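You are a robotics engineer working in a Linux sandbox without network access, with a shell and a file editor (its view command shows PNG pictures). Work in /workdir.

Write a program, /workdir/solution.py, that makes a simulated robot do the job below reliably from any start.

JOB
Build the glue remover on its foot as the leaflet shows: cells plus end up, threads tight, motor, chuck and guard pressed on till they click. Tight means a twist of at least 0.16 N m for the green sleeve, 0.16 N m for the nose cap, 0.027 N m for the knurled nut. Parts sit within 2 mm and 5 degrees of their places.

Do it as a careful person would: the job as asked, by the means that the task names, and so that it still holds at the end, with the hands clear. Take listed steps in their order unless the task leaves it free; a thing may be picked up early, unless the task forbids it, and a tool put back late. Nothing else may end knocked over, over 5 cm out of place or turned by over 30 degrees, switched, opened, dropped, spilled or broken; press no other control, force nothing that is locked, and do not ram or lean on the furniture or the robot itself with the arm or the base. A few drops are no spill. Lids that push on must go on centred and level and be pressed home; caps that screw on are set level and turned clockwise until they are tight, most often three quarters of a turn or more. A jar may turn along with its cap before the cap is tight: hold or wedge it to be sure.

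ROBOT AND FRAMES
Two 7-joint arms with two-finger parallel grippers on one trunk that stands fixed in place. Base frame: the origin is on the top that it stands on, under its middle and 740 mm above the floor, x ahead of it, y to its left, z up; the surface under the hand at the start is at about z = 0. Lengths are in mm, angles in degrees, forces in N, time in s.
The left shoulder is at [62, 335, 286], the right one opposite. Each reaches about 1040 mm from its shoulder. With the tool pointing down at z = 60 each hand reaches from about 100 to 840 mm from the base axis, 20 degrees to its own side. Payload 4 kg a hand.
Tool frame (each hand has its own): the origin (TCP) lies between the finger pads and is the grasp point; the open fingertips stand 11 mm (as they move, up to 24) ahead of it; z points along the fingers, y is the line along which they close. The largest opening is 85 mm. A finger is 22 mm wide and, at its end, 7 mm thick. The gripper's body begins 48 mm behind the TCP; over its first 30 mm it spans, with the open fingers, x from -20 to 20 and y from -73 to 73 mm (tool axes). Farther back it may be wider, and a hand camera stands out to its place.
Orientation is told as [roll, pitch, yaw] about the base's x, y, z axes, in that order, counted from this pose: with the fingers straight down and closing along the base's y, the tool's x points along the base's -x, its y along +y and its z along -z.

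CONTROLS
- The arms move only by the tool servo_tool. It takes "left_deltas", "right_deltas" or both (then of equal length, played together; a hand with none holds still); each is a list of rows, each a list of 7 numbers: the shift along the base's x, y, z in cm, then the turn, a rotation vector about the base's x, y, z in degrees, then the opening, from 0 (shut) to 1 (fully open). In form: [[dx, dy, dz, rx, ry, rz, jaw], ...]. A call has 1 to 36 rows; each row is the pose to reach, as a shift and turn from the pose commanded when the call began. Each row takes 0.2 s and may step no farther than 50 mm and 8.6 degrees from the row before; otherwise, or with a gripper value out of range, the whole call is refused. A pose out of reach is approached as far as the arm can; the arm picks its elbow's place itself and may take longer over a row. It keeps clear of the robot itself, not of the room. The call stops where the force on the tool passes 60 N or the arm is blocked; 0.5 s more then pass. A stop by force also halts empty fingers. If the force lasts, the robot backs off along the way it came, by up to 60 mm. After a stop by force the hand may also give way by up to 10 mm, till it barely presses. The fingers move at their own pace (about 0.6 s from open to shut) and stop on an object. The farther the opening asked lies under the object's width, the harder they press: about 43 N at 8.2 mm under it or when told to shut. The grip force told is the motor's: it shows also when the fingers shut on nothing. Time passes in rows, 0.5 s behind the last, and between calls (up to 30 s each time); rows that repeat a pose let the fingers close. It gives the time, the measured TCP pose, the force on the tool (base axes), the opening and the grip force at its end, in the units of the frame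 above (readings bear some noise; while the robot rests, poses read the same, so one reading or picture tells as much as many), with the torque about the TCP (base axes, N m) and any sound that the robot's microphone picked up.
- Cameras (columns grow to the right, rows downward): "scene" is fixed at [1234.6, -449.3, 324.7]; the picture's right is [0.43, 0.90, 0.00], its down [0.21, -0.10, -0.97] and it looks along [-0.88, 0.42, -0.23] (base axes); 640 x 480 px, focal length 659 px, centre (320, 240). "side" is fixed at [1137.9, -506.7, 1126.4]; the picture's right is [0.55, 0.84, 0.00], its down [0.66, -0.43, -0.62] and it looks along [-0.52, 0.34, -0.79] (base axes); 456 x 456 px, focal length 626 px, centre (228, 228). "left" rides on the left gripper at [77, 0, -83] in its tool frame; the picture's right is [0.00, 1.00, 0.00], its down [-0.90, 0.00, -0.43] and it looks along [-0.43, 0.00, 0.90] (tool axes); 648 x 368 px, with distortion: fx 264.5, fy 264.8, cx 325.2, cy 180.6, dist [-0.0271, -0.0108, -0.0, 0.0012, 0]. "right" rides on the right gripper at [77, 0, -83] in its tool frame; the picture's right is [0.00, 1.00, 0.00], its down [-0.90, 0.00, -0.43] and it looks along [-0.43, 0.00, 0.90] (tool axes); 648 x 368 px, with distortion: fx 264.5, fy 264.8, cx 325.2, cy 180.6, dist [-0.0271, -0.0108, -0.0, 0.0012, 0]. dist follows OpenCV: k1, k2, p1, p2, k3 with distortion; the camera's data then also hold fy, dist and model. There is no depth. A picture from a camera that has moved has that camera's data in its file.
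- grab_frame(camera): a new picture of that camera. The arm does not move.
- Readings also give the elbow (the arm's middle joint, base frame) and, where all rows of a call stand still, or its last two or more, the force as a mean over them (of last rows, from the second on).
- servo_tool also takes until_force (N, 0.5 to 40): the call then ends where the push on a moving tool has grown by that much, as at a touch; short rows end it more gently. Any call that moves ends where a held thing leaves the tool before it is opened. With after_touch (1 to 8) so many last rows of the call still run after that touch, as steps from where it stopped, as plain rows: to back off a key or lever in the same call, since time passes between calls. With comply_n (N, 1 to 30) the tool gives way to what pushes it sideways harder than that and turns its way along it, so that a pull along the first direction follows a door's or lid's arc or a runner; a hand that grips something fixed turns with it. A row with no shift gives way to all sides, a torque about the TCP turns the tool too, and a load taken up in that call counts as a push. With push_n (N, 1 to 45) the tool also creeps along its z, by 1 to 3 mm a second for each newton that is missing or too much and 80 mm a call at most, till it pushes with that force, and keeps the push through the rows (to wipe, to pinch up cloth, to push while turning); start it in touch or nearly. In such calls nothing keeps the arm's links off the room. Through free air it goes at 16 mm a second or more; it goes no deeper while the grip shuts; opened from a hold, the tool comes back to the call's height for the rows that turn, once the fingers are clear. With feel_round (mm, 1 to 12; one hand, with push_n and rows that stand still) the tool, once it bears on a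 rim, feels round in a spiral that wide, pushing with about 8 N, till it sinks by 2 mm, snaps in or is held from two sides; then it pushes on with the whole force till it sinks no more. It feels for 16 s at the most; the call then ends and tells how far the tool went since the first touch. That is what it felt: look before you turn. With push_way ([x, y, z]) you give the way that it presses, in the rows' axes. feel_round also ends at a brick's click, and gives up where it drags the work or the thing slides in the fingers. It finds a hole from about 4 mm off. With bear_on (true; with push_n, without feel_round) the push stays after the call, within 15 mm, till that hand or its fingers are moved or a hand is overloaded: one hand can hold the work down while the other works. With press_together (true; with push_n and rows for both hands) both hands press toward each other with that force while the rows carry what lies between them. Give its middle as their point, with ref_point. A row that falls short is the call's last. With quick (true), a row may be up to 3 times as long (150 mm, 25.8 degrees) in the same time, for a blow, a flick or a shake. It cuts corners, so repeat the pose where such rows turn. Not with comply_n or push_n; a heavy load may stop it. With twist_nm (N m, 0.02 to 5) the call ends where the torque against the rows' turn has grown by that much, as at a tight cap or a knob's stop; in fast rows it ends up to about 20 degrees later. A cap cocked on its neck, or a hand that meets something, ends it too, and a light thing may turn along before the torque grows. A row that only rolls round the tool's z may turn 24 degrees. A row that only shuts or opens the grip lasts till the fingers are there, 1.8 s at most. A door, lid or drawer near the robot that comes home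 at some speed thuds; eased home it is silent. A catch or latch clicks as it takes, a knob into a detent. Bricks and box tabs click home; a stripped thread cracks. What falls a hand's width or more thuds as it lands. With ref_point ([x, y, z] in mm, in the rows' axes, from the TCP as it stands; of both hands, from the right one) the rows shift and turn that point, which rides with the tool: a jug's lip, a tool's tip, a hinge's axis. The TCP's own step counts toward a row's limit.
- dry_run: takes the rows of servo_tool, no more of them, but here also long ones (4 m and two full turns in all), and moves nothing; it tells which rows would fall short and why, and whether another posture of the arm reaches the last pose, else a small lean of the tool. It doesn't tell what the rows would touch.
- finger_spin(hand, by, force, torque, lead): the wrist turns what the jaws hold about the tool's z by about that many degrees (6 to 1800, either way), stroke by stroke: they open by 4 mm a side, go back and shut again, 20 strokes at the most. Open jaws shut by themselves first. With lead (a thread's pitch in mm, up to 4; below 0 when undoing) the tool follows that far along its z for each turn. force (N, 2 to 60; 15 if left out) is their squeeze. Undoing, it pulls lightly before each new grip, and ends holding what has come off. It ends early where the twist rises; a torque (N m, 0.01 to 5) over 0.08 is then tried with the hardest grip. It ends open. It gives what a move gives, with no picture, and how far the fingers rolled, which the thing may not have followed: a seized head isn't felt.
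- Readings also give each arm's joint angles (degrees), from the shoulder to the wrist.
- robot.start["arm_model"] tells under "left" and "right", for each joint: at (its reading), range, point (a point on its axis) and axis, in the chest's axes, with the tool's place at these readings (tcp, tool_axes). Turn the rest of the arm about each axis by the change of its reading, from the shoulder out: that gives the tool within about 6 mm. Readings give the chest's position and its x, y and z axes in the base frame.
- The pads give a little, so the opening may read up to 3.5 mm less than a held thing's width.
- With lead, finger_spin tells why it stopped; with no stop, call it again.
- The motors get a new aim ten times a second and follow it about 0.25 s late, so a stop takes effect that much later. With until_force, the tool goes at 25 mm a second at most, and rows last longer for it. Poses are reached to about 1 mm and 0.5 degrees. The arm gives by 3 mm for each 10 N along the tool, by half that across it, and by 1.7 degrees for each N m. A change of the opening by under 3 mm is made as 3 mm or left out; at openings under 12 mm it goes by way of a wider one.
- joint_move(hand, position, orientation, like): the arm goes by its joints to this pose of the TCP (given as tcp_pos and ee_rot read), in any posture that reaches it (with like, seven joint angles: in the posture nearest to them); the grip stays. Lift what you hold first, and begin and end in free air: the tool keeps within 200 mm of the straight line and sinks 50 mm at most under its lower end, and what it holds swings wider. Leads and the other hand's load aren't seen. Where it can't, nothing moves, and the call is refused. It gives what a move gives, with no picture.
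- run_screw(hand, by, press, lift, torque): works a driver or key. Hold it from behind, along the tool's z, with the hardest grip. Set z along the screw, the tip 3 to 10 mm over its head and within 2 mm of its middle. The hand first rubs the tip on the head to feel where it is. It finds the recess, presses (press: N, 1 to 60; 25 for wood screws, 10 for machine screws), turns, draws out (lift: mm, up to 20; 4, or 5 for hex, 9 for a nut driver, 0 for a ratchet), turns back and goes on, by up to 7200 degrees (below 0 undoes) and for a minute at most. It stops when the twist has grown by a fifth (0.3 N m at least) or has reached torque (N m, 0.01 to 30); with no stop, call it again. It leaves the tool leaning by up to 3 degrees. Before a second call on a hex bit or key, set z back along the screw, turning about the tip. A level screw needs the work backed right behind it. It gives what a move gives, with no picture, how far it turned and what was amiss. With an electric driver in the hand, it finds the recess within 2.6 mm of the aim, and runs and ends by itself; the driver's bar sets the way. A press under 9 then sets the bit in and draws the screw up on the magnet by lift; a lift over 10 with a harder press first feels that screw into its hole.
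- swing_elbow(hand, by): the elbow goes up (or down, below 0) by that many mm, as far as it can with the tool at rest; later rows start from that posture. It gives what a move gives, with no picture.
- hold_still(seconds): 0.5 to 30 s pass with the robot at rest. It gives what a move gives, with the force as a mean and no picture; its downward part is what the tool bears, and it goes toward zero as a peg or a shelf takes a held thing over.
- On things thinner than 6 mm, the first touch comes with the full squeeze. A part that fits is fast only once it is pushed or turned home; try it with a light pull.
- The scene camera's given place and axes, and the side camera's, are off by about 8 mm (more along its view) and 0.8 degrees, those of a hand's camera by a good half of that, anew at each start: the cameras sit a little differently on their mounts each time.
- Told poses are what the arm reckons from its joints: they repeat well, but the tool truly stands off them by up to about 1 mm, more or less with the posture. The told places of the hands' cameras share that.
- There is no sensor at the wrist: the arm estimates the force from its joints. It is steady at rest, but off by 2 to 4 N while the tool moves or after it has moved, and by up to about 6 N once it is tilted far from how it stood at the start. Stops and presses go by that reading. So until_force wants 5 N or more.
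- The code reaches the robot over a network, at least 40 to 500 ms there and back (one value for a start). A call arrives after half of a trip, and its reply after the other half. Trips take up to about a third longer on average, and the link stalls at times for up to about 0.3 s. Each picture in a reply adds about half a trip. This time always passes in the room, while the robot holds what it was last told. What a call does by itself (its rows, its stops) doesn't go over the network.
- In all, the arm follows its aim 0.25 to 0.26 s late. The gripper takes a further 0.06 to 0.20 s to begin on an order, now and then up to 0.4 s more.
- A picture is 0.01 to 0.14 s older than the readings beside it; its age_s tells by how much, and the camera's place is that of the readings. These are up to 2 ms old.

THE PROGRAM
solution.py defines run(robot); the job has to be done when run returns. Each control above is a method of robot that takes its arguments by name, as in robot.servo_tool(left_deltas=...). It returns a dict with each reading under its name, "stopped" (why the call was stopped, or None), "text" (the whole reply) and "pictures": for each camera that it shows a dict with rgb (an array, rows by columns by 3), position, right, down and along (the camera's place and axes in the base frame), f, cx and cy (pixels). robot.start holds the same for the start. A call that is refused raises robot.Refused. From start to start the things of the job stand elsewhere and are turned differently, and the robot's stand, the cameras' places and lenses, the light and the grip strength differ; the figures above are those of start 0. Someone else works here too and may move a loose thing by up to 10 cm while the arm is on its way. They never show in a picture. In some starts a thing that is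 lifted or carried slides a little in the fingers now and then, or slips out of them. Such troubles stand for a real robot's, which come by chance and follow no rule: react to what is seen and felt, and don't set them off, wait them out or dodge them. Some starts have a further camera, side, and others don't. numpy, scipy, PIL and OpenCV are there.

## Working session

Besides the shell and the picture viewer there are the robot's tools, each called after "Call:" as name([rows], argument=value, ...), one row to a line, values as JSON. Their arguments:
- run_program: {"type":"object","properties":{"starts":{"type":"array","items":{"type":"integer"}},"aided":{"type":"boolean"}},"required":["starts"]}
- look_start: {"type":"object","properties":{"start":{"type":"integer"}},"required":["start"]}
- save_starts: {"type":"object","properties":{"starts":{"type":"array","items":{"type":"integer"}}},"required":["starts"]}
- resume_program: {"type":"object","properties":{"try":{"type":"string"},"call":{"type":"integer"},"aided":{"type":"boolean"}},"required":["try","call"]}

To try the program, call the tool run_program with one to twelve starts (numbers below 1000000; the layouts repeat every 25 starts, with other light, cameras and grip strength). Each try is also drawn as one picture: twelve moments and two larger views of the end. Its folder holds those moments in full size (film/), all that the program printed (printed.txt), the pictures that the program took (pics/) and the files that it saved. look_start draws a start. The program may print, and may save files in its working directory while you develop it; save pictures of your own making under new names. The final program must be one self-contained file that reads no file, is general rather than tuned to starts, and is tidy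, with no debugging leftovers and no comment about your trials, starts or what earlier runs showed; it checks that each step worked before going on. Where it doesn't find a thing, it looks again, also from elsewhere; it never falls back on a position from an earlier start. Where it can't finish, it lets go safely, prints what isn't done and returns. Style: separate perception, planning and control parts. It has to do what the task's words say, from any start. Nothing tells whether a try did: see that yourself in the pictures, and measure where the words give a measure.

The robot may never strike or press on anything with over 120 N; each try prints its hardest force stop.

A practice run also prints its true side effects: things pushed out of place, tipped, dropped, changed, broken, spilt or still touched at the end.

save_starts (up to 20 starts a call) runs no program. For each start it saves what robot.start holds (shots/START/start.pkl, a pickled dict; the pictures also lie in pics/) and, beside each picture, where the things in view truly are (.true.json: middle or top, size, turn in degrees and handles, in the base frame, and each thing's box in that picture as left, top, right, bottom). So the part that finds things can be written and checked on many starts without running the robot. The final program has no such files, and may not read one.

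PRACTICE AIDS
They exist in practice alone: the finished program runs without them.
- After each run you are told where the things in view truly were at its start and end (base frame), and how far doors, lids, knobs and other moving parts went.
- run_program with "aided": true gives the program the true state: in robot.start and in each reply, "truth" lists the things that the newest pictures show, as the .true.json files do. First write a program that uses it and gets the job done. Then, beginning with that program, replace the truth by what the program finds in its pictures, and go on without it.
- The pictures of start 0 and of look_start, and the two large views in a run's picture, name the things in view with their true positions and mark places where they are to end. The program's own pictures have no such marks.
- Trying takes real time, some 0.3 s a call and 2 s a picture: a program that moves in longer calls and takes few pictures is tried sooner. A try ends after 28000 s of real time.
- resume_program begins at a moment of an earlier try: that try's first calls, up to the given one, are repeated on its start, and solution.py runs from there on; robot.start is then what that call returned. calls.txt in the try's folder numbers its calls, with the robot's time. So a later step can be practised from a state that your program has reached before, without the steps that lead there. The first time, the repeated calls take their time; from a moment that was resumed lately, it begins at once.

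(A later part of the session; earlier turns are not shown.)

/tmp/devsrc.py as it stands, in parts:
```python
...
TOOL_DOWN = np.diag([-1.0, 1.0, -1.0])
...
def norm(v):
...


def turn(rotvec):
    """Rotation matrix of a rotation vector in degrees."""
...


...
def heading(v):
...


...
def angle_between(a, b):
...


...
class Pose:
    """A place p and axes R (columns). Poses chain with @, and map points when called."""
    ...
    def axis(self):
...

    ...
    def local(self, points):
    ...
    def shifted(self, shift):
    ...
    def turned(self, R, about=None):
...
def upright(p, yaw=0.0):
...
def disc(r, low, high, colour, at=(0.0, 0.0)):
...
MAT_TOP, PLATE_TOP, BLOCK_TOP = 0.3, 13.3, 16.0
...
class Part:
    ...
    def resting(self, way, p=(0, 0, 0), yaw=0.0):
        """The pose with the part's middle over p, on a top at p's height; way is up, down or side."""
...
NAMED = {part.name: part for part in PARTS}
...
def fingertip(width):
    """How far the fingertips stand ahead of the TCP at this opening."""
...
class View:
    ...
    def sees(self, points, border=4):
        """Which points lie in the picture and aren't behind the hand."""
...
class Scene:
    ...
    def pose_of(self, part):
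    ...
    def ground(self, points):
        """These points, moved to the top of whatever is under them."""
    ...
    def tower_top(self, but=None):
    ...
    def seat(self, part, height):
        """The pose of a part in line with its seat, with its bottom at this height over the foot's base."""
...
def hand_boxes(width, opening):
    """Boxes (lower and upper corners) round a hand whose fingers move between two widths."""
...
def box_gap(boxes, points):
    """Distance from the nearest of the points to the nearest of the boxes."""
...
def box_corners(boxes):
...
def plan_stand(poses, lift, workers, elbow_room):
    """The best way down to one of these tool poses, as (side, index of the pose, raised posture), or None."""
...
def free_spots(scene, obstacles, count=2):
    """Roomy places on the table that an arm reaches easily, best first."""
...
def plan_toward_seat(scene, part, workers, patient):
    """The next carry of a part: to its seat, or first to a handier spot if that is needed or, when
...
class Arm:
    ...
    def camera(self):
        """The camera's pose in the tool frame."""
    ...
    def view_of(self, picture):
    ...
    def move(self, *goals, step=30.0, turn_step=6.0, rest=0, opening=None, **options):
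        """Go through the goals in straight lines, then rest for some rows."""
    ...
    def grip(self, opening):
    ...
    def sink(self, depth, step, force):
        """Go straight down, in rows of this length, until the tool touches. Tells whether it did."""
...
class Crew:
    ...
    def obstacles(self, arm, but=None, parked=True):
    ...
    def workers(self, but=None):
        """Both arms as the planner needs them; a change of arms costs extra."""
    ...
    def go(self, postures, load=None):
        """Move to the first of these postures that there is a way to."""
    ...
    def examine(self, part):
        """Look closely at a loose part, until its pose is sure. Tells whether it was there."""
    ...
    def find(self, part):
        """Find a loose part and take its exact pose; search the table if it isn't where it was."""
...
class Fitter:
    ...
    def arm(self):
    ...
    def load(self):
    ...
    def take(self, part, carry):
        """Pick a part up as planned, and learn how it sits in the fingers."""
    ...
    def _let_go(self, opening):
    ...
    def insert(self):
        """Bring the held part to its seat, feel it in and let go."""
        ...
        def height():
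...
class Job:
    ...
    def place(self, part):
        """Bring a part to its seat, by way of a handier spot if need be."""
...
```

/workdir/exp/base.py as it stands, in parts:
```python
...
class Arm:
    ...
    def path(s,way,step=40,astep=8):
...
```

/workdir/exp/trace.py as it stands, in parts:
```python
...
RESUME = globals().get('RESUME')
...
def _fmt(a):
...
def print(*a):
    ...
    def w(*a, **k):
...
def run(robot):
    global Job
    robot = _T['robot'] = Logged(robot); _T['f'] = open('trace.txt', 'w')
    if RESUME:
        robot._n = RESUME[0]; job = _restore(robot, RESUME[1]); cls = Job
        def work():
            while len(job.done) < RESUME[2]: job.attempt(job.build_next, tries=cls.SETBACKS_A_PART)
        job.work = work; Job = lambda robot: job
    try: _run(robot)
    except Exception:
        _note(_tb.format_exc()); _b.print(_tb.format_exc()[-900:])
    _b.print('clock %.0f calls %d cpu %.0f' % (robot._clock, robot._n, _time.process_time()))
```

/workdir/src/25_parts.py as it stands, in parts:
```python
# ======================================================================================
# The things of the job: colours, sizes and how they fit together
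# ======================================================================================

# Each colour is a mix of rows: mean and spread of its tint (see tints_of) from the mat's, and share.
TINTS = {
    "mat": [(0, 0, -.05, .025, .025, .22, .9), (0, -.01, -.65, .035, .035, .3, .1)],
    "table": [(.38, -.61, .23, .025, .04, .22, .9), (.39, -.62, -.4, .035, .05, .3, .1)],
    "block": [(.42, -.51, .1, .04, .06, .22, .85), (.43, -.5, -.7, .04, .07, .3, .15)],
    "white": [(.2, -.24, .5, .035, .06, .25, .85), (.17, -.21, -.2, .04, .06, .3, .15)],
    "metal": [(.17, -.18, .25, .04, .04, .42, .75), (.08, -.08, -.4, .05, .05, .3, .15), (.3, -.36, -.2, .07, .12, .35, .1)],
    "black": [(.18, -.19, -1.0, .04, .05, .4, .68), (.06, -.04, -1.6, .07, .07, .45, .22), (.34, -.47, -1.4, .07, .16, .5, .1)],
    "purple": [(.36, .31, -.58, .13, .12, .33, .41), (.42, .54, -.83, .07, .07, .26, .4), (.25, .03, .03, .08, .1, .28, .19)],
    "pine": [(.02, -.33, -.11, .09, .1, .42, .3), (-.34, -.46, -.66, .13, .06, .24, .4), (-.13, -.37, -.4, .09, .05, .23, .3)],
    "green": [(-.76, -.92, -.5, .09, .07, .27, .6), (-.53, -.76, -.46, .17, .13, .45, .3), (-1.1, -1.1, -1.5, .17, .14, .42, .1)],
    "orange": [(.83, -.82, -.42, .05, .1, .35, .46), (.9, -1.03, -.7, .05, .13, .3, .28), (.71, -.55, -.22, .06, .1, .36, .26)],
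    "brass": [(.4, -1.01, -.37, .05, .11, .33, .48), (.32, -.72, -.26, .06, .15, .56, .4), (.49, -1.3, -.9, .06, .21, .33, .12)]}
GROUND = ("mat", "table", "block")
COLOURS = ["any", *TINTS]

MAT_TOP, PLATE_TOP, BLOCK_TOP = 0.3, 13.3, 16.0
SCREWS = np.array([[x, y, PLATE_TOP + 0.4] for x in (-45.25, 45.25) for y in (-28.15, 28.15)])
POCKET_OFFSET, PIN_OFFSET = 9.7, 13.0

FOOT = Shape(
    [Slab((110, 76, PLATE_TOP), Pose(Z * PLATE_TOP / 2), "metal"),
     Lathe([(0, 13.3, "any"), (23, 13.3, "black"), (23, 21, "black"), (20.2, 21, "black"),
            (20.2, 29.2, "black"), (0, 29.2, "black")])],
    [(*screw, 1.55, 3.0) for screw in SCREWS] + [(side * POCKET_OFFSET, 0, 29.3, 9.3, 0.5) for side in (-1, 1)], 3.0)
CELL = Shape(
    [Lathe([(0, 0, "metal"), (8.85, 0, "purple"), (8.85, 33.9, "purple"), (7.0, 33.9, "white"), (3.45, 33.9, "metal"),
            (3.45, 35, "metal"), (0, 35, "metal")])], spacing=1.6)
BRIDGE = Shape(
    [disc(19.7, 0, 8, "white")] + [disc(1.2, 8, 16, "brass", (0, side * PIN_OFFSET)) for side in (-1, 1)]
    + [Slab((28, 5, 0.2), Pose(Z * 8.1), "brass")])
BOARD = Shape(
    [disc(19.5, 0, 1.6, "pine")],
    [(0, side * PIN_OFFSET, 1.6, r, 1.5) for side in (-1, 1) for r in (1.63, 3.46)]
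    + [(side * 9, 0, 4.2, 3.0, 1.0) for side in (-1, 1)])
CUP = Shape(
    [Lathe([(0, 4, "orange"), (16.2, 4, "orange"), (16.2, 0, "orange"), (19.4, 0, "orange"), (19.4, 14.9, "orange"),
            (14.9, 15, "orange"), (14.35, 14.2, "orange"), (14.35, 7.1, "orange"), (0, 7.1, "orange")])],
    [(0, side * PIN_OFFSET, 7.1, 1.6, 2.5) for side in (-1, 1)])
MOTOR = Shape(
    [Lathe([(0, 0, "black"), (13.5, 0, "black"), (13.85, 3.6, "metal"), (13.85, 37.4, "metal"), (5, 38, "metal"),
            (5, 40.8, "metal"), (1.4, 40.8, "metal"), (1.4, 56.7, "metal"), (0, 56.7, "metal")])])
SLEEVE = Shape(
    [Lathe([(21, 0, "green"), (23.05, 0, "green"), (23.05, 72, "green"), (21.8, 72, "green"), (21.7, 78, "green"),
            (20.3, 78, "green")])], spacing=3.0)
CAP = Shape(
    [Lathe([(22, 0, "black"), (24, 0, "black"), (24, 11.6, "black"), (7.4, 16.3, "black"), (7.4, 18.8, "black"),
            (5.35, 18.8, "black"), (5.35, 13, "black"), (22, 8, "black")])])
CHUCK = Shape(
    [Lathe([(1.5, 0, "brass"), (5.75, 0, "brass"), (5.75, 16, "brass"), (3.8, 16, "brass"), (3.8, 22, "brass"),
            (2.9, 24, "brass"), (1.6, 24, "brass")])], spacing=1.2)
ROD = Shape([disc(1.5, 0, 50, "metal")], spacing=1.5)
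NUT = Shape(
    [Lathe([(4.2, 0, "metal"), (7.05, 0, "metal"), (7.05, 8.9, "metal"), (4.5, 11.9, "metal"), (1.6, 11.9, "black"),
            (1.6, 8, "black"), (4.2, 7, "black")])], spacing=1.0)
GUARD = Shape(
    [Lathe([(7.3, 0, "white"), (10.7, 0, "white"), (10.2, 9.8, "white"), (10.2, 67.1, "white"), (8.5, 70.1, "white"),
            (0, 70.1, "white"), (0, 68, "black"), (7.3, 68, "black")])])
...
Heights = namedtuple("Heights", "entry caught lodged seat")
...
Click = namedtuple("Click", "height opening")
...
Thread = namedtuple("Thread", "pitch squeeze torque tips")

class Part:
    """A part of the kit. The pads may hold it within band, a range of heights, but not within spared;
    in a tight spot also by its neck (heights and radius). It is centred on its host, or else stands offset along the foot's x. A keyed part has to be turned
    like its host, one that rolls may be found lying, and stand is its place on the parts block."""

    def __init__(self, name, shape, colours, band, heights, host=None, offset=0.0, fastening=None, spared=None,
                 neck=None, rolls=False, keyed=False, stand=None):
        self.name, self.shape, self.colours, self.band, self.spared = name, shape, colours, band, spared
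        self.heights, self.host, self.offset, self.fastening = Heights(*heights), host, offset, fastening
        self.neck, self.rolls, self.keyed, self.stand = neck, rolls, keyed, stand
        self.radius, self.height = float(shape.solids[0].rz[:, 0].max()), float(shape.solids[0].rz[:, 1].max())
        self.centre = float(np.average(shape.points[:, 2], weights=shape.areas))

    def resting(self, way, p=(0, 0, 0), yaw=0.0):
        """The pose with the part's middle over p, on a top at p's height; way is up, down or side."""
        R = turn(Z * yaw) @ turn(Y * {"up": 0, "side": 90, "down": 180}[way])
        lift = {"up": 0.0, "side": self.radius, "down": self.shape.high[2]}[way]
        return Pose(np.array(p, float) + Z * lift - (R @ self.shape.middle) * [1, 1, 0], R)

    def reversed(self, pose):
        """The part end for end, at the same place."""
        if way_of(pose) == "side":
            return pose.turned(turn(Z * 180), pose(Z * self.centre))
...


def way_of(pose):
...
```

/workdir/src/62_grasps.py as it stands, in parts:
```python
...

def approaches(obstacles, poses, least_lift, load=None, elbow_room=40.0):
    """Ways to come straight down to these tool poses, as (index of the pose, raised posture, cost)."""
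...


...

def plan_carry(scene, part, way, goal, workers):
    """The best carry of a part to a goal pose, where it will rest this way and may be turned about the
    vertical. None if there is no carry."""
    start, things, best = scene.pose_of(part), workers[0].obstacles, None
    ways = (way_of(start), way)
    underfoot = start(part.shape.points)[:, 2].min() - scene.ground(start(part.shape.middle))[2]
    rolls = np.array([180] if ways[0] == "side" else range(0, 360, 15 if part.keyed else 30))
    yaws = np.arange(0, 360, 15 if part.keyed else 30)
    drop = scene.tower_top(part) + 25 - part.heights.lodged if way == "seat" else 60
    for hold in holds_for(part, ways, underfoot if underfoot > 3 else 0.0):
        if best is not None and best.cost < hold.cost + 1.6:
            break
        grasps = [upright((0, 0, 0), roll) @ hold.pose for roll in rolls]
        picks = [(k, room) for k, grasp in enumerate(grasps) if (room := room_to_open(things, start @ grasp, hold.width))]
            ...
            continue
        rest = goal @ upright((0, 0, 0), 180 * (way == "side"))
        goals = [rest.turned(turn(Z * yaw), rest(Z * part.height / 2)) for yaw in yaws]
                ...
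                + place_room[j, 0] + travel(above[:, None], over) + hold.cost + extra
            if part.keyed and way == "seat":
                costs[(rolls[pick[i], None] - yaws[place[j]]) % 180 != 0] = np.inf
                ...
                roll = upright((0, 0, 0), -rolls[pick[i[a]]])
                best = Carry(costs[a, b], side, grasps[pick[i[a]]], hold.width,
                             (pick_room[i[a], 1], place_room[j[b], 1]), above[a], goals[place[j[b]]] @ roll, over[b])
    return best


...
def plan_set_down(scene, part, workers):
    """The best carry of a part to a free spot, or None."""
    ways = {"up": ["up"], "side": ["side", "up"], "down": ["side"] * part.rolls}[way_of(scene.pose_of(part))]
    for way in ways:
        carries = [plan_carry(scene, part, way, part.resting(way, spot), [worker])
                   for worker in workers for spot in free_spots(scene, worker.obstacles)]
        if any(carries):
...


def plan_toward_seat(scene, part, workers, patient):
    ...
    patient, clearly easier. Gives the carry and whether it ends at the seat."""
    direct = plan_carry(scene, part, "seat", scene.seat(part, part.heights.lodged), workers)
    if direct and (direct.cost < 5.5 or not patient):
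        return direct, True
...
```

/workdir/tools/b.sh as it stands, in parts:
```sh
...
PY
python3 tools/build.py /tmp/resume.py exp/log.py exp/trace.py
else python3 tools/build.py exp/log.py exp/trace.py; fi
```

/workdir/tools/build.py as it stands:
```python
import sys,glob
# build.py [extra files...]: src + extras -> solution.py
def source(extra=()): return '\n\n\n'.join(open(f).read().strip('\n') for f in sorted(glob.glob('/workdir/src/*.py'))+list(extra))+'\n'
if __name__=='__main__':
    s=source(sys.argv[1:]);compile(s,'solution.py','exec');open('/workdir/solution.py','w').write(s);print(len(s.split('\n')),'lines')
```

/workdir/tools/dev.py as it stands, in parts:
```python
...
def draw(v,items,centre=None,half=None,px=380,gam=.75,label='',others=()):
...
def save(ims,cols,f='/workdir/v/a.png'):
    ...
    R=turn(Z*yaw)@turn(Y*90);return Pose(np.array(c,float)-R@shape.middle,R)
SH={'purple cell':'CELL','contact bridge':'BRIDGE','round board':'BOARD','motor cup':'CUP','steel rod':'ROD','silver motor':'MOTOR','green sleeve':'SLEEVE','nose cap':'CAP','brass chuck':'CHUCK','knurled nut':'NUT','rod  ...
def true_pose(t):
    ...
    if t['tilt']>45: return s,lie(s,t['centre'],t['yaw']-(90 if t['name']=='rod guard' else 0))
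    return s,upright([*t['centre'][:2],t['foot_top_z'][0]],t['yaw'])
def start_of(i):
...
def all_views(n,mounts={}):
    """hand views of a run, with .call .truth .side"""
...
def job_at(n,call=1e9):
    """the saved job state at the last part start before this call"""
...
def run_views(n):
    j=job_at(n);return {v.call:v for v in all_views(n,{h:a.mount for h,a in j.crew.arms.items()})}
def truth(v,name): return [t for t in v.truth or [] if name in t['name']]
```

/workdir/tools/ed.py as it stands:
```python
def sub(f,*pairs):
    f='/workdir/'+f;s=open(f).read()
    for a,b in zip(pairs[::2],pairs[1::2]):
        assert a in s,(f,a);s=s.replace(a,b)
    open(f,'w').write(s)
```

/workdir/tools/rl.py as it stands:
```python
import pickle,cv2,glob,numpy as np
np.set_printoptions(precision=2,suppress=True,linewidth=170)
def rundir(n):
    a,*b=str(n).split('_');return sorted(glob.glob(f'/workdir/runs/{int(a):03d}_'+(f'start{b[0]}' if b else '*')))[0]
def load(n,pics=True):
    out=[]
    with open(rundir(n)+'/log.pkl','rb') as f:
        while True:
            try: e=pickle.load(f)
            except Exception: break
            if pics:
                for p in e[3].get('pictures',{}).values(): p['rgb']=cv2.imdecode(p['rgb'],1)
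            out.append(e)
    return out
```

```bash
cd /workdir
python3 - <<'E'
import sys;sys.path.insert(0,'tools')
from ed import sub
sub('tools/b.sh','exp/log.py exp/trace.py','exp/log.py exp/trace.py $EXP')
sub('exp/trace.py',"job.work = work;","job.work = (lambda: experiment(job)) if 'experiment' in globals() else work;")
E
cat > exp/f1.py <<'E'
def tru(job,name):
    o=job.robot.grab_frame(camera=job.crew.arm.side)
    return next(({k:t[k] for k in('centre','tilt','yaw','foot_top_z')} for t in o['truth'] if name in t['name']),None)
def down_over(job,p,yaw,z=90,load=None):
    c=job.crew;poses=[Pose([p[0],p[1],30],turn(Z*(yaw+k))@TOOL_DOWN) for k in(0,180)]
    side,i,q=plan_stand(poses,z-30,[w for w in c.workers() if w.side==c.arm.side],40);c.go([q],load);return poses[i]
def experiment(job):
    c,s,f=job.crew,job.scene,job.fitter;part=NAMED['round board']
    c.find(part);carry,_=plan_toward_seat(s,part,c.workers(part),False);f.take(part,carry);a=c.arm
    spots=free_spots(s,c.obstacles(a));T=down_over(job,spots[0],0,load=f.load)
    a.move(T.shifted(Z*5));a.sink(20,1,5);print('touch',a.pose,a.width,fingertip(a.width));f._let_go(50);t=tru(job,'board');print(t)
    for opening,lift,push in((44,0.0,0),(44,0.8,0),(44,1.3,0),(50,1.5,0)):
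        P=Pose([*t['centre'][:2],35],T.R);a.move(P,opening=opening,rest=2);a.sink(20,1,5);z=a.pose.p[2];F=a.force[2]
        a.move(a.aim.shifted(Z*lift),rest=1);z2=a.pose.p[2];F2=a.force[2];a.grip(0);w=a.width;z3=a.pose.p[2];F3=a.force[2]
        a.move(a.aim.shifted(Z*8),step=2);a.move(a.aim.shifted(Z*30),step=8);t2=tru(job,'board')
        print('pinch',opening,lift,'z %.1f %.1f %.1f F %.1f %.1f %.1f w %.1f %.1f'%(z,z2,z3,F,F2,F3,w,a.width),a.pose,t2)
        a.move(P.shifted(-Z*6));a.sink(20,1,5);a.grip(50);a.move(a.aim.shifted(Z*30));t=tru(job,'board')
    part=NAMED['steel rod'];a.move(a.aim.shifted(Z*40))
    c.find(part);carry,_=plan_toward_seat(s,part,c.workers(part),False);f.take(part,carry);a=c.arm
    T=down_over(job,spots[1],0,z=120,load=f.load);a.move(a.aim.turned(turn(Y*-25)));a.sink(90,3,5);a.grip(40);a.move(a.aim.shifted(Z*50));a.move(a.aim.turned(turn(Y*25)),rest=5)
    t=tru(job,'rod');print('rod',t)
    for opening,lift in((17,0.5),(17,1.0),(17,1.5)):
        c.scene.loose[part]=part.resting('side',[*t['centre'][:2],MAT_TOP],t['yaw']);ok=c.examine(part);print(ok,_fmt(s.loose.get(part)))
        pose=s.loose[part] if ok else part.resting('side',[*t['centre'][:2],MAT_TOP],t['yaw'])
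        T=down_over(job,pose(Z*25),heading(pose.axis));a.grip(opening);a.move(T.shifted(Z*2));a.sink(20,1,5);z=a.pose.p[2];F=a.force[2]
        a.move(a.aim.shifted(Z*lift),rest=1);z2=a.pose.p[2];F2=a.force[2];a.grip(0);w=a.width;z3=a.pose.p[2];F3=a.force[2]
        a.move(a.aim.shifted(Z*8),step=2);a.move(a.aim.shifted(Z*30),step=8);t2=tru(job,'rod')
        print('pinch',opening,lift,'z %.1f %.1f %.1f F %.1f %.1f %.1f w %.1f %.1f'%(z,z2,z3,F,F2,F3,w,a.width),a.pose,t2)
        a.move(T);a.sink(20,1,5);a.grip(20);a.move(a.aim.shifted(Z*30));t=tru(job,'rod')
E
EXP=exp/f1.py tools/b.sh 32_1 3
```

```text
/workdir/runs/032_start1 call 126
2420 lines
```

Call:
resume_program(try="032_start1", call=126, aided=true)

```text
start 1: the program ran to its end; ended at 517 s after 158 calls; force stops 0; side effects: none; picture: runs/033_start1/film.png
truly, at the start (base frame, mm): purple cell middle [383.0, 14.0, 18.0], turned 110.0 degrees; purple cell middle [272.0, -119.0, 18.0], turned 180.0 degrees; contact bridge middle [271.0, 97.0, 8.0], turned 97.0 degrees; round board middle [618.0, -25.0, 27.0], turned -4.0 degrees; motor cup middle [164.0, -41.0, 8.0], turned 1.0 degrees; steel rod middle [778.0, -34.0, 28.0], turned -4.0 degrees; silver motor middle [311.0, -15.0, 14.0], turned 174.0 degrees; green sleeve middle [515.0, -157.0, 23.0], turned 111.0 degrees; nose cap middle [629.0, 101.0, 10.0], turned -157.0 degrees; brass chuck middle [731.0, -122.0, 6.0], turned 68.0 degrees; knurled nut middle [620.0, -127.0, 6.0], turned -35.0 degrees; rod guard middle [682.0, -148.0, 10.0], turned 167.0 degrees; leaflet middle [603.0, 275.0, 133.0], turned 6.0 degrees; parts block middle [693.0, -30.0, 13.0], turned -4.0 degrees
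truly, at the end (base frame, mm): purple cell middle [510.0, -35.0, 36.0], turned 109.0 degrees; purple cell middle [491.0, -35.0, 36.0], turned 178.0 degrees; contact bridge middle [500.0, -35.0, 57.0], turned -180.0 degrees; round board middle [206.0, 116.0, 2.0], turned 0.0 degrees; motor cup middle [164.0, -41.0, 8.0], turned 1.0 degrees; steel rod middle [514.0, -326.0, 1.0], turned -92.0 degrees; silver motor middle [311.0, -15.0, 14.0], turned 174.0 degrees; green sleeve middle [515.0, -157.0, 23.0], turned 111.0 degrees; nose cap middle [629.0, 101.0, 10.0], turned -157.0 degrees; brass chuck middle [731.0, -122.0, 6.0], turned 68.0 degrees; knurled nut middle [620.0, -127.0, 6.0], turned -35.0 degrees; rod guard middle [682.0, -148.0, 10.0], turned 167.0 degrees
[143] touch (210.0, 116.3, 22.8) 39.3 22.39555487582013
[146] {'centre': [209.0, 116.0, 2.0], 'tilt': 0, 'yaw': -29.0, 'foot_top_z': [0.0, 4.0]}
[153] pinch 44 0.0 z 21.9 21.9 26.0 F 0.8 0.8 6.4 w 6.0 6.0 (208.7, 115.9, 60.2) {'centre': [206.0, 116.0, 37.0], 'tilt': 0, 'yaw': 0.0, 'foot_top_z': [35.0, 39.0]}
[165] pinch 44 0.8 z 22.0 22.8 26.1 F 0.1 -0.5 4.2 w 6.0 6.0 (205.8, 115.8, 60.7) {'centre': [206.0, 116.0, 37.0], 'tilt': 0, 'yaw': 0.0, 'foot_top_z': [35.0, 39.0]}
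[177] pinch 44 1.3 z 21.8 23.0 26.0 F 1.0 -0.5 5.9 w 6.0 6.0 (206.1, 115.5, 60.8) {'centre': [206.0, 116.0, 37.0], 'tilt': 0, 'yaw': 0.0, 'foot_top_z': [35.0, 40.0]}
[189] pinch 50 1.5 z 20.9 22.2 25.9 F 1.5 0.3 5.1 w 6.0 6.0 (206.3, 116.0, 60.5) {'centre': [206.0, 116.0, 37.0], 'tilt': 0, 'yaw': 0.0, 'foot_top_z': [35.0, 39.0]}
[220] rod {'centre': [514.0, -324.0, 1.0], 'tilt': 90, 'yaw': -90.0, 'foot_top_z': [-1.0, 3.0]}
[226] True (488.9, -324.5, 1.8)/ax[1.0, -0.004, 0.0]/y-0.2
[235] pinch 17 0.5 z 24.2 24.2 24.2 F 0.4 0.1 0.1 w 2.3 2.3 (513.2, -324.6, 63.0) {'centre': [513.0, -324.0, 40.0], 'tilt': 90, 'yaw': -90.0, 'foot_top_z': [38.0, 42.0]}
[247] True (488.6, -324.2, 1.8)/ax[1.0, -0.011, -0.0]/y179.3
[256] pinch 17 1.0 z 24.1 25.2 26.3 F 0.7 -0.5 1.4 w 0.0 0.0 (512.8, -324.3, 60.6) {'centre': [514.0, -324.0, 1.0], 'tilt': 90, 'yaw': -91.0, 'foot_top_z': [-1.0, 3.0]}
[268] True (488.6, -327.1, 1.8)/ax[1.0, -0.03, 0.0]/y-3.2
[277] pinch 17 1.5 z 24.3 25.2 26.5 F -0.2 -0.4 1.9 w 0.0 0.0 (513.1, -328.1, 60.9) {'centre': [514.0, -328.0, 1.0], 'tilt': 90, 'yaw': -92.0, 'foot_top_z': [-1.0, 3.0]}
[282] While putting a part back: the steel rod slipped out of the fingers
[284] Not built: round board, motor cup, motor, green sleeve, nose cap, brass chuck, steel rod, knurled nut, rod guard
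clock 517 calls 284 cpu 10
```

```bash
cd /workdir; export OMP_NUM_THREADS=1
python3 - <<'E'
exec(open('tools/dev.py').read())
V=run_views('33_1');j=job_at('32_1');print(sorted(V))
B=job_at('32_1',126).scene.block;print(B)
ims=[]
V2=run_views('32_1')
st=min((B@upright((0,0,0),y)@Pose((-75,0,20)) for y in(0,180)),key=lambda p:norm(p.p[:2]-[618,-25]))
for c in sorted(V2):
    v=V2[c]
    if c>124 and v.sees(st.p[None],30)[0] and norm(v.camera.p-st.p)<200: ims.append(draw(v,[],st.p,34,330,label=str(c)))
print(len(ims));save(ims[:3]+ims[4:9],4)
E
```

```text
Traceback (most recent call last):
  File "<stdin>", line 2, in <module>
  File "<string>", line 85, in run_views
  File "<string>", line 83, in job_at
  File "<string>", line 77, in states
FileNotFoundError: [Errno 2] No such file or directory: '/workdir/runs/033_start1/states.pkl'
```

View /workdir/v/a.png

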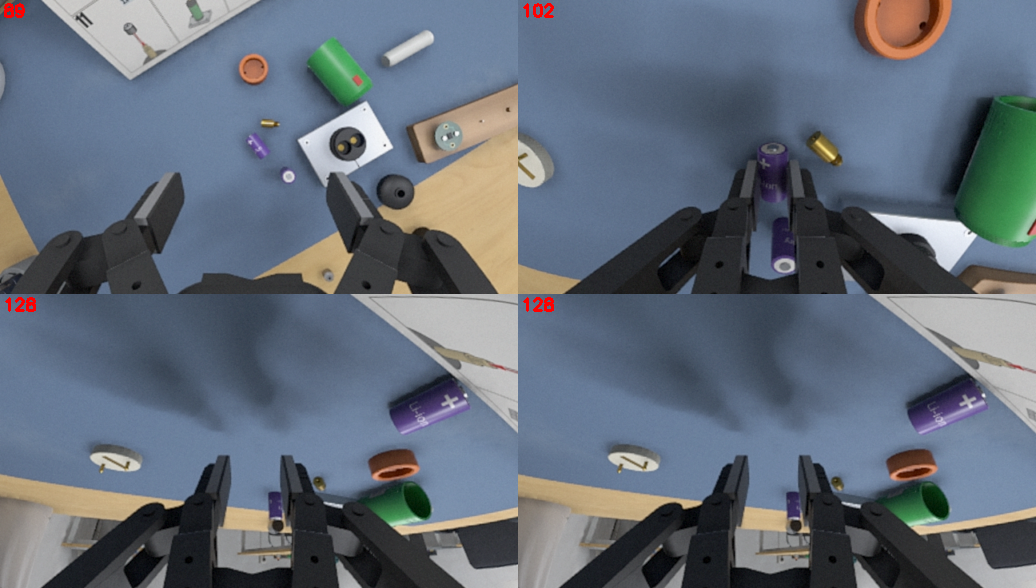

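```bash
cd /workdir; export OMP_NUM_THREADS=1; python3 - <<'E'
import sys;sys.path.insert(0,'tools')
from ed import sub
sub('exp/trace.py',"cls = Job\n","cls = Job\n        with open('states.pkl', 'ab') as f: _pickle.dump((robot._n, len(job.done), RESUME[1]), f)\n")
E
cp runs/032_start1/states.pkl runs/033_start1/
python3 - <<'E'
exec(open('tools/dev.py').read())
V=run_views('33_1');print(sorted(V))
B=job_at('32_1',126).scene.block;print(B)
ims=[]
V2=run_views('32_1')
st=min((B@upright((0,0,0),y)@Pose((-75,0,20)) for y in(0,180)),key=lambda p:norm(p.p[:2]-[618,-25]))
for c in sorted(V2):
    v=V2[c]
    if c>124 and v.sees(st.p[None],30)[0] and norm(v.camera.p-st.p)<220: ims.append(draw(v,[],st.p,34,300,label=str(c)))
print(len(ims));save(ims[:3]+ims[4:9],4)
E
```

```text
Traceback (most recent call last):
  File "<stdin>", line 2, in <module>
  File "<string>", line 85, in run_views
  File "<string>", line 43, in all_views
KeyError: 'left'
```

View /workdir/v/a.png

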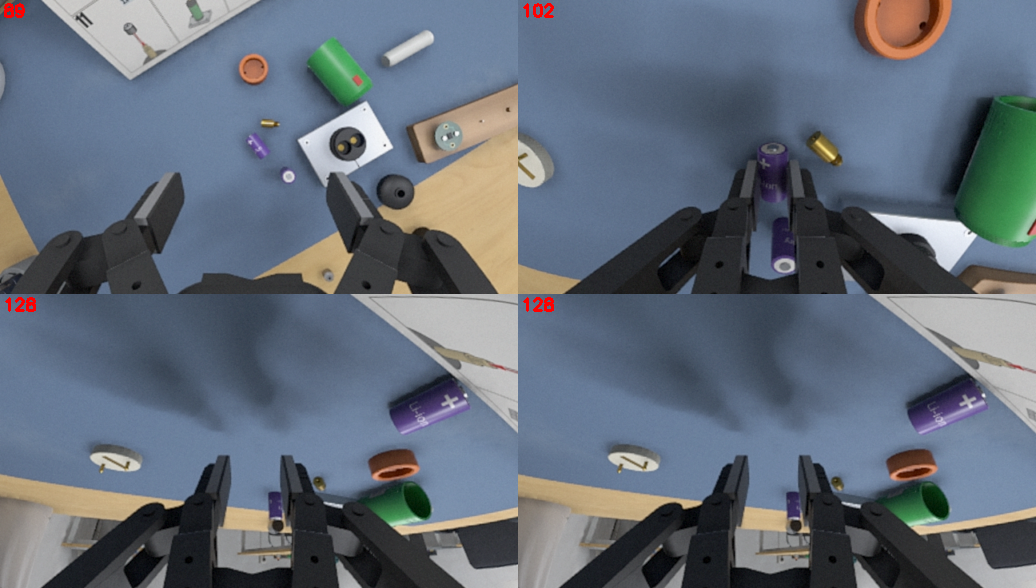

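```bash
cd /workdir; export OMP_NUM_THREADS=1; python3 - <<'E'
import sys;sys.path.insert(0,'tools')
from ed import sub
sub('tools/dev.py',"    j=job_at(n);return {v.call:v for v in all_views(n,{h:a.mount for h,a in j.crew.arms.items()})}",
"""    A=job_at(n).crew.arms;V={}
    for k,name,kw,o,dt in load(n):
        for h,a in A.items():
            if h+'_grip_width' in o: a.width=o[h+'_grip_width']
            if name=='grab_frame' and h in o['pictures']: v=V[k]=a.view_of(o['pictures'][h]);v.call,v.truth,v.side=k,o.get('truth'),h
    return V""")
E
rm v/a.png; python3 - <<'E'
exec(open('tools/dev.py').read())
V=run_views('33_1');print(sorted(V))
B=job_at('32_1',126).scene.block;print(B)
ims=[]
V2=run_views('32_1')
st=min((B@upright((0,0,0),y)@Pose((-75,0,20)) for y in(0,180)),key=lambda p:norm(p.p[:2]-[618,-25]))
for c in sorted(V2):
    v=V2[c]
    if c>124 and v.sees(st.p[None],30)[0] and norm(v.camera.p-st.p)<220: ims.append(draw(v,[],st.p,34,300,label=str(c)))
print(len(ims));save(ims[:3]+ims[4:9],4)
E
```

```text
[129, 131, 135, 138, 146, 153, 158, 165, 170, 177, 182, 189, 194, 200, 203, 208, 211, 220, 223, 226, 235, 240, 244, 247, 256, 261, 265, 268, 277, 282]
(693.2, -29.2, 0.3)
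11
```

View /workdir/v/a.png

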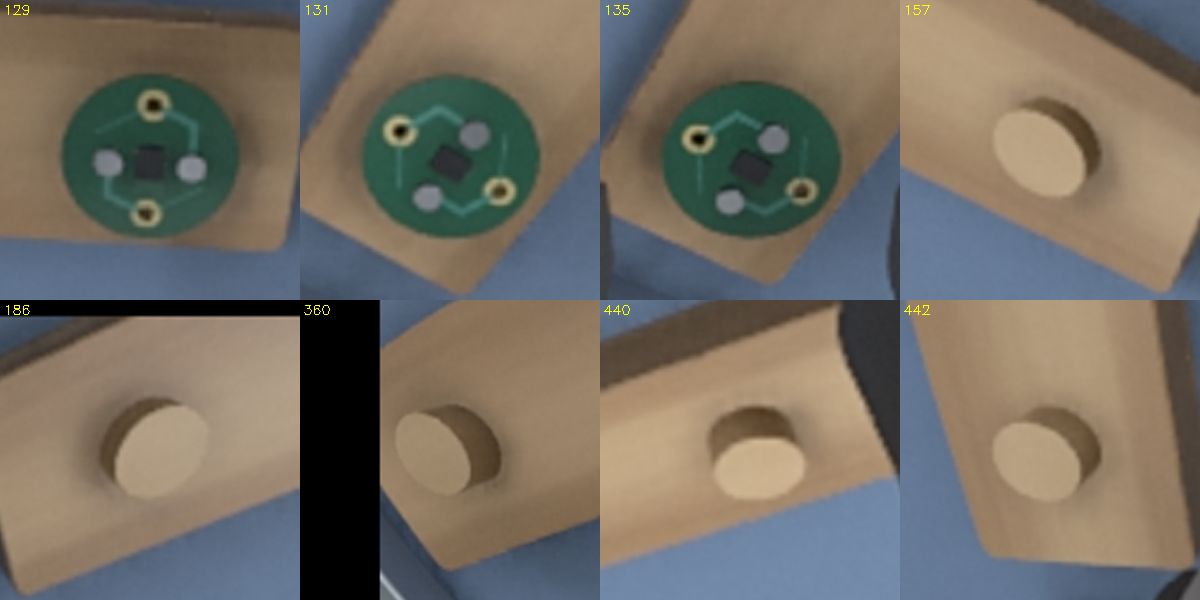

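```bash
cd /workdir; cp -r src /tmp/src_run32; python3 - <<'E'
import sys;sys.path.insert(0,'tools')
from ed import sub
f='src/25_parts.py'
s=open(f).read()
a=s.index('class Part:');
s=s[:a]+'''# A part's slope is the angle between its axis and the vertical.
UP, SIDE, DOWN = 0, 90, 180


def slope_of(pose):
    return angle_between(pose.axis, Z)


def lies(pose):
    return abs(pose.axis[2]) < 0.7


class Part:
    """A part of the kit. The pads may hold it within band, a range of heights, but not within spared;
    in a tight spot also by its neck (heights and radius), and by its knobs (their width) when it is too
    thin to be taken off a top. It is centred on its host, or else stands offset along the foot's x.
    rests are the slopes at which it stays on a level top, a keyed part has to be turned like its host,
    and stand is its place on the parts block."""

    def __init__(self, name, shape, colours, band, heights, host=None, offset=0.0, fastening=None, spared=None,
                 neck=None, knobs=None, rests=(UP, SIDE, DOWN), keyed=False, stand=None):
        self.name, self.shape, self.colours, self.band, self.spared = name, shape, colours, band, spared
        self.heights, self.host, self.offset, self.fastening = Heights(*heights), host, offset, fastening
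        self.neck, self.knobs, self.rests, self.keyed, self.stand = neck, knobs, rests, keyed, stand
        self.radius, self.height = float(shape.solids[0].rz[:, 0].max()), float(shape.solids[0].rz[:, 1].max())
        self.centre = float(np.average(shape.points[:, 2], weights=shape.areas))
        self.flat, self.thin = self.height < self.radius, min(self.height, 2 * self.radius) < 4
        self.rims = np.vstack([solid.rz + [abs(solid.at[0]), 0] for solid in shape.solids if isinstance(solid, Lathe)])

    def lift(self, slope):
        """How high the part's origin is when it touches a top at this slope."""
        return float((self.rims @ [np.sin(np.radians(slope)), -np.cos(np.radians(slope))]).max())

    def resting(self, slope, p=(0, 0, 0), yaw=0.0):
        """The pose with the part's middle over p, on a top at p's height."""
        R = turn(Z * yaw) @ turn(Y * slope)
        return Pose(np.array(p, float) + Z * self.lift(slope) - (R @ self.shape.middle) * [1, 1, 0], R)

    def rest_of(self, pose):
        """The resting slope that is nearest to a pose."""
        return min(self.rests, key=lambda rest: abs(rest - slope_of(pose)))

    def leans(self, pose):
        return abs(self.rest_of(pose) - slope_of(pose)) > 4

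    def reversed(self, pose):
        """The part end for end, at the same place."""
        return pose.turned(turn(pose.R[:, 1] * 180), pose(Z * self.centre))


# The parts in the order of the leaflet's steps.
PARTS = [
    Part("first cell", CELL, ("purple",), (13, 33), (30, 22, 18, 18), offset=-POCKET_OFFSET),
    Part("second cell", CELL, ("purple",), (13, 33), (42, 22, 18, 18), offset=POCKET_OFFSET),
    Part("contact bridge", BRIDGE, ("white",), (1, 8), (53, 50.5, 49, 49), rests=(UP, SIDE, 157), keyed=True),
    Part("round board", BOARD, ("pine",), (-2, 1.6), (65, 61.5, 60.5, 57), "contact bridge", knobs=24.0,
         rests=(UP, DOWN), keyed=True, stand=(-75, 0, 25)),
    Part("motor cup", CUP, ("orange",), (2, 15), (63, 59.8, 58.6, 58.6), "contact bridge", keyed=True),
    Part("motor", MOTOR, ("metal", "black"), (10, 37), (74, 70, 67, 66), "motor cup", fastening=Click(37.6, 14.0),
         rests=(UP, SIDE)),
    Part("green sleeve", SLEEVE, ("green",), (4, 72), (76, 30, 27, 22), fastening=Thread(1.7, 20, 0.35, 64.0),
         spared=(54, 63)),
    Part("nose cap", CAP, ("black",), (2, 11.5), (102, 99.8, 98.5, 94), fastening=Thread(1.5, 20, 0.35, 2.0)),
    Part("brass chuck", CHUCK, ("brass",), (1, 16), (124, 119, 115, 114), "motor", fastening=Click(24.0, 0.0),
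         neck=(17, 22, 3.8), rests=(UP, SIDE)),
    Part("steel rod", ROD, ("metal",), (17, 50), (139, 133, 124, 124), "brass chuck", rests=(UP, SIDE), stand=(85, 0, 3)),
    Part("knurled nut", NUT, ("metal",), (1, 9), (175, 133.5, 132, 130), "steel rod", fastening=Thread(0.7, 10, 0.05, 1.5)),
    Part("rod guard", GUARD, ("white",), (11, 67), (175, 112.2, 111, 110), "knurled nut", fastening=Click(70.1, 0.0))]
NAMED = {part.name: part for part in PARTS}
'''
open(f,'w').write(s)
sub(f,'''    [disc(19.5, 0, 1.6, "pine")],
    [(0, side * PIN_OFFSET, 1.6, r, 1.5) for side in (-1, 1) for r in (1.63, 3.46)]
    + [(side * 9, 0, 4.2, 3.0, 1.0) for side in (-1, 1)])''','''    [disc(19.5, 0, 1.6, "pine")] + [disc(3.0, 1.6, 4.2, "metal", (side * 9, 0)) for side in (-1, 1)],
    [(0, side * PIN_OFFSET, 1.6, r, 1.5) for side in (-1, 1) for r in (1.63, 3.46)])''')

f='src/62_grasps.py'
s=open(f).read()
a=s.index('def approaches(')
s='''# ======================================================================================
# Planning: how to hold a part and where to take it
# ======================================================================================

# The tool's pose in the part's frame, the part's width between the pads, and a cost. by_touch tells
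# that the fingertips have to rest on something before they shut, and rolls, if given, the only turns
# about the part's axis at which the hold works.
Hold = namedtuple("Hold", "pose width cost by_touch rolls", defaults=(False, None))
# One carry. above and over are the postures from which the hand goes straight down, at either end,
# and opening gives the fingers' opening at either end.
Carry = namedtuple("Carry", "cost side grasp width by_touch opening above goal over")
# An arm that could do a move: what it has to avoid, its present posture and what choosing it costs.
Worker = namedtuple("Worker", "side obstacles posture extra")

TILTS = (0, 18, 35, 45, 56, 66, 78, 90, 105, 114, 124, 135, 145, 162, 180)
STEEPEST_LEAN = 56
SEAT = None
PAD_BOXES, FINGER_BOXES = [0, 4], [0, 1, 4, 5]


def holds_at(part, tilt, flip, slopes, underfoot, by_neck=False):
    """The best holds from the part's +x side, at one tilt to its axis, that keep the hand off the top
    that it rests on at these slopes. underfoot is the free height under the part at the start."""
    low, high, radius = part.neck if by_neck else (max(part.band[0], 0) if SEAT in slopes else 0.5, part.band[1], part.radius)
    R, width, spared = turn(Y * tilt) @ TOOL_DOWN @ turn(Z * flip), 2 * radius, (0, low) if by_neck else part.spared
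    boxes, tip, by_touch = hand_boxes(width, width + 12), fingertip(width), part.thin and underfoot == 0
    ends = np.outer([min(low, part.band[0]), high], R[2])
    across, along = (a.ravel() for a in np.meshgrid(np.arange(round(ends[:, 0].min()) - 11, ends[:, 0].max() + 11),
                                                    np.arange(ends[:, 2].min(), ends[:, 2].max() + 20, 0.4) - tip))
    places = across[:, None] * R[:, 0] + along[:, None] * R[:, 2]
    room = np.full(len(places), 6.0)
    for slope, free in zip(slopes, (underfoot + by_touch, 3.0 * part.thin)):
        normal, level, used = (Z, part.band[0], boxes[PAD_BOXES]) if slope is SEAT \\
            else (turn(Y * slope)[:, 2], 1.0 - part.lift(slope) - free, boxes)
        room = np.minimum(room, places @ normal + (box_corners(used) @ R.T @ normal).min() - level)
    across, along, places, room = (a[room >= 0] for a in (across, along, places, room))

    def inside_pad(start, end, length):
        z = np.arange(start + 0.25, end, 0.5)
        sideways, depth = z * R[2, 0] - across[:, None], tip - (z * R[2, 2] - along[:, None])
        return np.minimum(11 - np.abs(sideways), np.minimum(depth, length - depth)), sideways, depth

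    margin, sideways, depth = inside_pad(low, high, 26)
    firm = (margin / min(2.5, 0.7 * part.radius)).clip(0, 1)
    length = firm.sum(1) * 0.5
    share = firm / (2 * length[:, None] + 1e-6)
    costs = 2.5 * (1 - np.minimum(length / min(high - low, 14), 1)) + 0.03 * np.abs((share * sideways).sum(1)) \\
        + 0.02 * np.abs((share * depth).sum(1) - 8) + 0.03 * (6 - room)
    usable = length > (0.6 if by_touch else 0.33) * min(high - low, 12)
    if spared:
        usable &= inside_pad(*spared, 90)[0].max(1) < -0.5
    if not usable.any():
        return []
    holds, bins = [], np.digitize(across, np.linspace(across[usable].min(), across[usable].max(), 6)[1:-1])
    for k in set(bins[usable]):
        best = np.argmin(costs + 100 * ~(usable & (bins == k)))
        pose = Pose(places[best], R)
        if box_gap(np.delete(boxes, FINGER_BOXES, 0), pose.local(part.shape.points)) > 0:
            holds.append(Hold(pose, width, costs[best] + 0.8 * by_neck, by_touch))
    return holds


def end_holds(part):
    """Holds by both ends, for a lying part that has no room beside it or lies crosswise far away."""
    length, holds = part.shape.high[2], []
    for lean, flip, offset in itertools.product((0, -20, 20, -40, 40), (0, 180), (0, -4, 4, -7, 7)):
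        R = turn(Z * lean) @ np.array([-Y, Z, -X]).T @ turn(Z * flip)
        lowest = (offset * R[0, 0] - 11 * abs(R[0, 0]) + part.radius - 1.0) / -R[0, 2]
        if lowest > 2.5 and length < 72:
            pose = Pose(Z * length / 2 + R @ [offset, 0, min(lowest, 9.0) - fingertip(length)], R)
            holds.append(Hold(pose, length, 2.0 + abs(offset) / 8 + abs(lean) / 45 + max(0, 5 - lowest) / 3))
    return holds


def holds_for(part, slopes, underfoot):
    """Holds that take a part from resting at one slope to resting at another, or to its seat; best first."""
    start, goal = slopes
    if part.knobs and start < 40 and underfoot < 3:
        pose = Pose(Z * (part.height + fingertip(part.knobs)), TOOL_DOWN)
        return [Hold(pose, part.knobs, 1.0, True, (90, 270))] * (not goal)
    lying = abs(start - SIDE) < 10 and goal == SIDE
    holds = end_holds(part) if lying and not part.flat else []
    for tilt, flip in itertools.product(TILTS, (0, 180)):
        leans = [abs(tilt - start), tilt / 2 if goal is SEAT else abs(tilt - goal)]
        if max(leans) <= STEEPEST_LEAN and not (flip and tilt % 180 == 0):
            extra = tilt / 70 + 1.2 * (flip > 0) if goal is SEAT else sum(leans) / 90
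            for by_neck in (False, True)[:1 + (part.neck is not None and lying)]:
                holds += [hold._replace(cost=hold.cost + extra)
                          for hold in holds_at(part, tilt, flip, slopes, underfoot, by_neck)]
    return sorted(holds, key=lambda hold: hold.cost)


'''+s[a:]
open(f,'w').write(s)
sub(f,'''def plan_carry(scene, part, way, goal, workers):
    """The best carry of a part to a goal pose, where it will rest this way and may be turned about the
    vertical. None if there is no carry."""
    start, things, best = scene.pose_of(part), workers[0].obstacles, None
    ways = (way_of(start), way)
    underfoot = start(part.shape.points)[:, 2].min() - scene.ground(start(part.shape.middle))[2]
    rolls = np.array([180] if ways[0] == "side" else range(0, 360, 15 if part.keyed else 30))
    yaws = np.arange(0, 360, 15 if part.keyed else 30)
    drop = scene.tower_top(part) + 25 - part.heights.lodged if way == "seat" else 60
    for hold in holds_for(part, ways, underfoot if underfoot > 3 else 0.0):
        if best is not None and best.cost < hold.cost + 1.6:
            break
        grasps =''','''def upper_side(pose):
    """The turn about a part's axis that brings its x to its upper side."""
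    return heading(pose.R[2]) if abs(pose.axis[2]) < 0.99 else 0.0


def plan_carry(scene, part, slope, goal, workers):
    """The best carry of a part to a goal pose at this slope, or to its SEAT, where it may be turned
    about the vertical. None if there is no carry."""
    start, things, best = scene.pose_of(part), workers[0].obstacles, None
    slopes = (slope_of(start) if part.leans(start) else part.rest_of(start), slope)
    underfoot = start(part.shape.points)[:, 2].min() - scene.ground(start(part.shape.middle))[2]
    yaws = np.arange(0, 360, 15 if part.keyed else 30)
    drop = scene.tower_top(part) + 25 - part.heights.lodged if slope is SEAT else 60
    for hold in holds_for(part, slopes, underfoot if underfoot > 3 else 0.0):
        if best is not None and best.cost < hold.cost + 1.6:
            break
        rolls = np.array(hold.rolls or upper_side(start) + (yaws if abs(start.axis[2]) > 0.85 else yaws[:1]))
        grasps =''',
'''        rest = goal @ upright((0, 0, 0), 180 * (way == "side"))''','''        rest = goal @ upright((0, 0, 0), upper_side(goal))''',
'''            if part.keyed and way == "seat":''','''            if part.keyed and slope is SEAT:''',
'''hold.width,
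                             (pick_room''','''hold.width, hold.by_touch,
                             (pick_room''',
'''    ways = {"up": ["up"], "side": ["side", "up"], "down": ["side"] * part.rolls}[way_of(scene.pose_of(part))]
    for way in ways:
        carries = [plan_carry(scene, part, way, part.resting(way, spot), [worker])
                   for worker''','''    start = scene.pose_of(part)
    if part.flat:
        slopes = [UP, 68, 80] + [SIDE] * (SIDE in part.rests) + [part.rest_of(start)]
    else:
        slopes = [SIDE] if part.thin else [UP, SIDE] if slope_of(start) < 45 else [SIDE, UP]
    for slope in slopes:
        carries = [plan_carry(scene, part, slope, part.resting(slope, spot + 3 * Z * part.thin), [worker])
                   for worker''',
'''    """The best carry of a part to a free spot, or None."""''','''    """The best carry of a part to a free spot, or None. A flat part is turned as far upright as one
    carry can, and then stays on its rim or tips over the right way."""''',
'''    direct = plan_carry(scene, part, "seat", scene.seat(part, part.heights.lodged), workers)
''','''    start, direct = scene.pose_of(part), None
    if not part.leans(start) and (slope_of(start) < 45 or not part.flat):
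        direct = plan_carry(scene, part, SEAT, scene.seat(part, part.heights.lodged), workers)
''')
E
grep -n 'way_of\|"side"\|"up"\|"down"\|\.rolls\b\|reversed' src/*.py tools/*.py exp/trace.py | grep -v 62_gr | cut -c1-190; cat tools/p1.py
```

```text
src/25_parts.py:124:    def reversed(self, pose):
src/30_vision.py:38:        axes = np.array([picture["right"], picture["down"], picture["along"]], float).T
src/35_search.py:161:    shape, lying = part.shape, way_of(pose) == "side"
src/40_scene.py:105:        for way, yaws in (("up", [0]), ("side", np.arange(0, 360, 15)))[:1 + part.rolls]:
src/40_scene.py:113:                pose = part.resting("up", self.foot([x, y, PLATE_TOP]))
src/40_scene.py:120:        grounded = part.resting(way_of(pose), self.ground(centre), heading(np.cross(pose.R[:, 1], Z)))
src/40_scene.py:144:        if not part.rolls or part.radius < 3:
src/40_scene.py:147:        options = [pose, part.reversed(pose)]
src/40_scene.py:149:            options += [part.resting("side", ground, yaw) for yaw in range(0, 360, 45)] \
src/40_scene.py:150:                + [part.resting(way, ground) for way in ("up", "down")]
src/80_looking.py:177:            target, along = believed(part.shape.middle), believed.axis if way_of(believed) == "side" else None
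src/85_handling.py:38:        freedom = [0.15 if part.radius < 3 else 1.0, 1.2, 0.2, wobble, 0, 1.0 * (way_of(pose) == "side")]
exec(open('tools/dev.py').read())
from lay import things
import json
FEET=json.load(open('tools/feet.json'))
def true_scene(i):
    T=things(i);L=[t for t in T if t['name']=='leaflet'][0];f=FEET[str(i%25)]
    S=scene_of(upright([f[0]+2,f[1]-3,.3],f[2]),upright([*L['centre'][:2],0],L['yaw']));S.ruled_out=[]
    for t in T:
        if t['name']=='parts block': S.block=tpose(t)[1].shifted(Z*.3)
        elif t['name']!='leaflet':
            p=NM[t['name']];p=PARTS[0] if p is PARTS[1] and PARTS[0] not in S.loose else p;S.loose[p]=tpose(t)[1].shifted(Z*.3)
    return S
def workers_of(S,s,but,main=None):
    ch=[Chain(s,h) for h in('left','right')];pk=[parking_posture(c,S.walls()) for c in ch]
    pts=np.vstack([po(sh.points) for sh,po in S.things(but)])
    n,o=S.walls()[0];m=max((0,1),key=lambda k:min(o-n@ch[k].shoulder,400)-abs(norm((S.foot.p-ch[k].shoulder)[:2])-470))
    return [Worker('LR'[k],Obstacles(ch[k],S.walls(),balls_of(ch[1-k],pk[1-k]),pts),pk[k],2.0*(k!=m)) for k in(m,1-m)]
if __name__=='__main__':
  for i in eval(sys.argv[1]):
    S=true_scene(i);s=start_of(i);out='%2d'%i;t0=time.time()
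    for p in PARTS[5:]:
        if p in S.loose and not p.stand and norm((S.loose[p](p.shape.middle)-S.foot.p)[:2])<92:
            c=plan_set_down(S,p,workers_of(S,s,p));out+=' [%s %s]'%(p.name.split()[-1][:3],c and '%s%.1f'%(c.side,c.cost))
            if c: S.loose[p]=c.goal
    for p in PARTS:
        if p in S.loose:
            out+=' %s '%p.name.split()[-1][:3]
            for k in range(3):
                W=workers_of(S,s,p);c,fin=plan_toward_seat(S,p,W,k==0)
                out+=('%s%.0f%s%s:%.1f'%(c.side,angle_between(-c.grasp.axis,Z),'f'*int(c.grasp.R[2,0]<-.01),'e'*int(abs(c.width-2*p.radius)>.1),c.cost) if c else '---')
                if fin or not c: break
                S.loose[p]=c.goal;out+='>'
        S.forget(p);S.built[p]=S.seat(p,p.heights.seat)
    print(out,round(time.time()-t0),flush=True)
```

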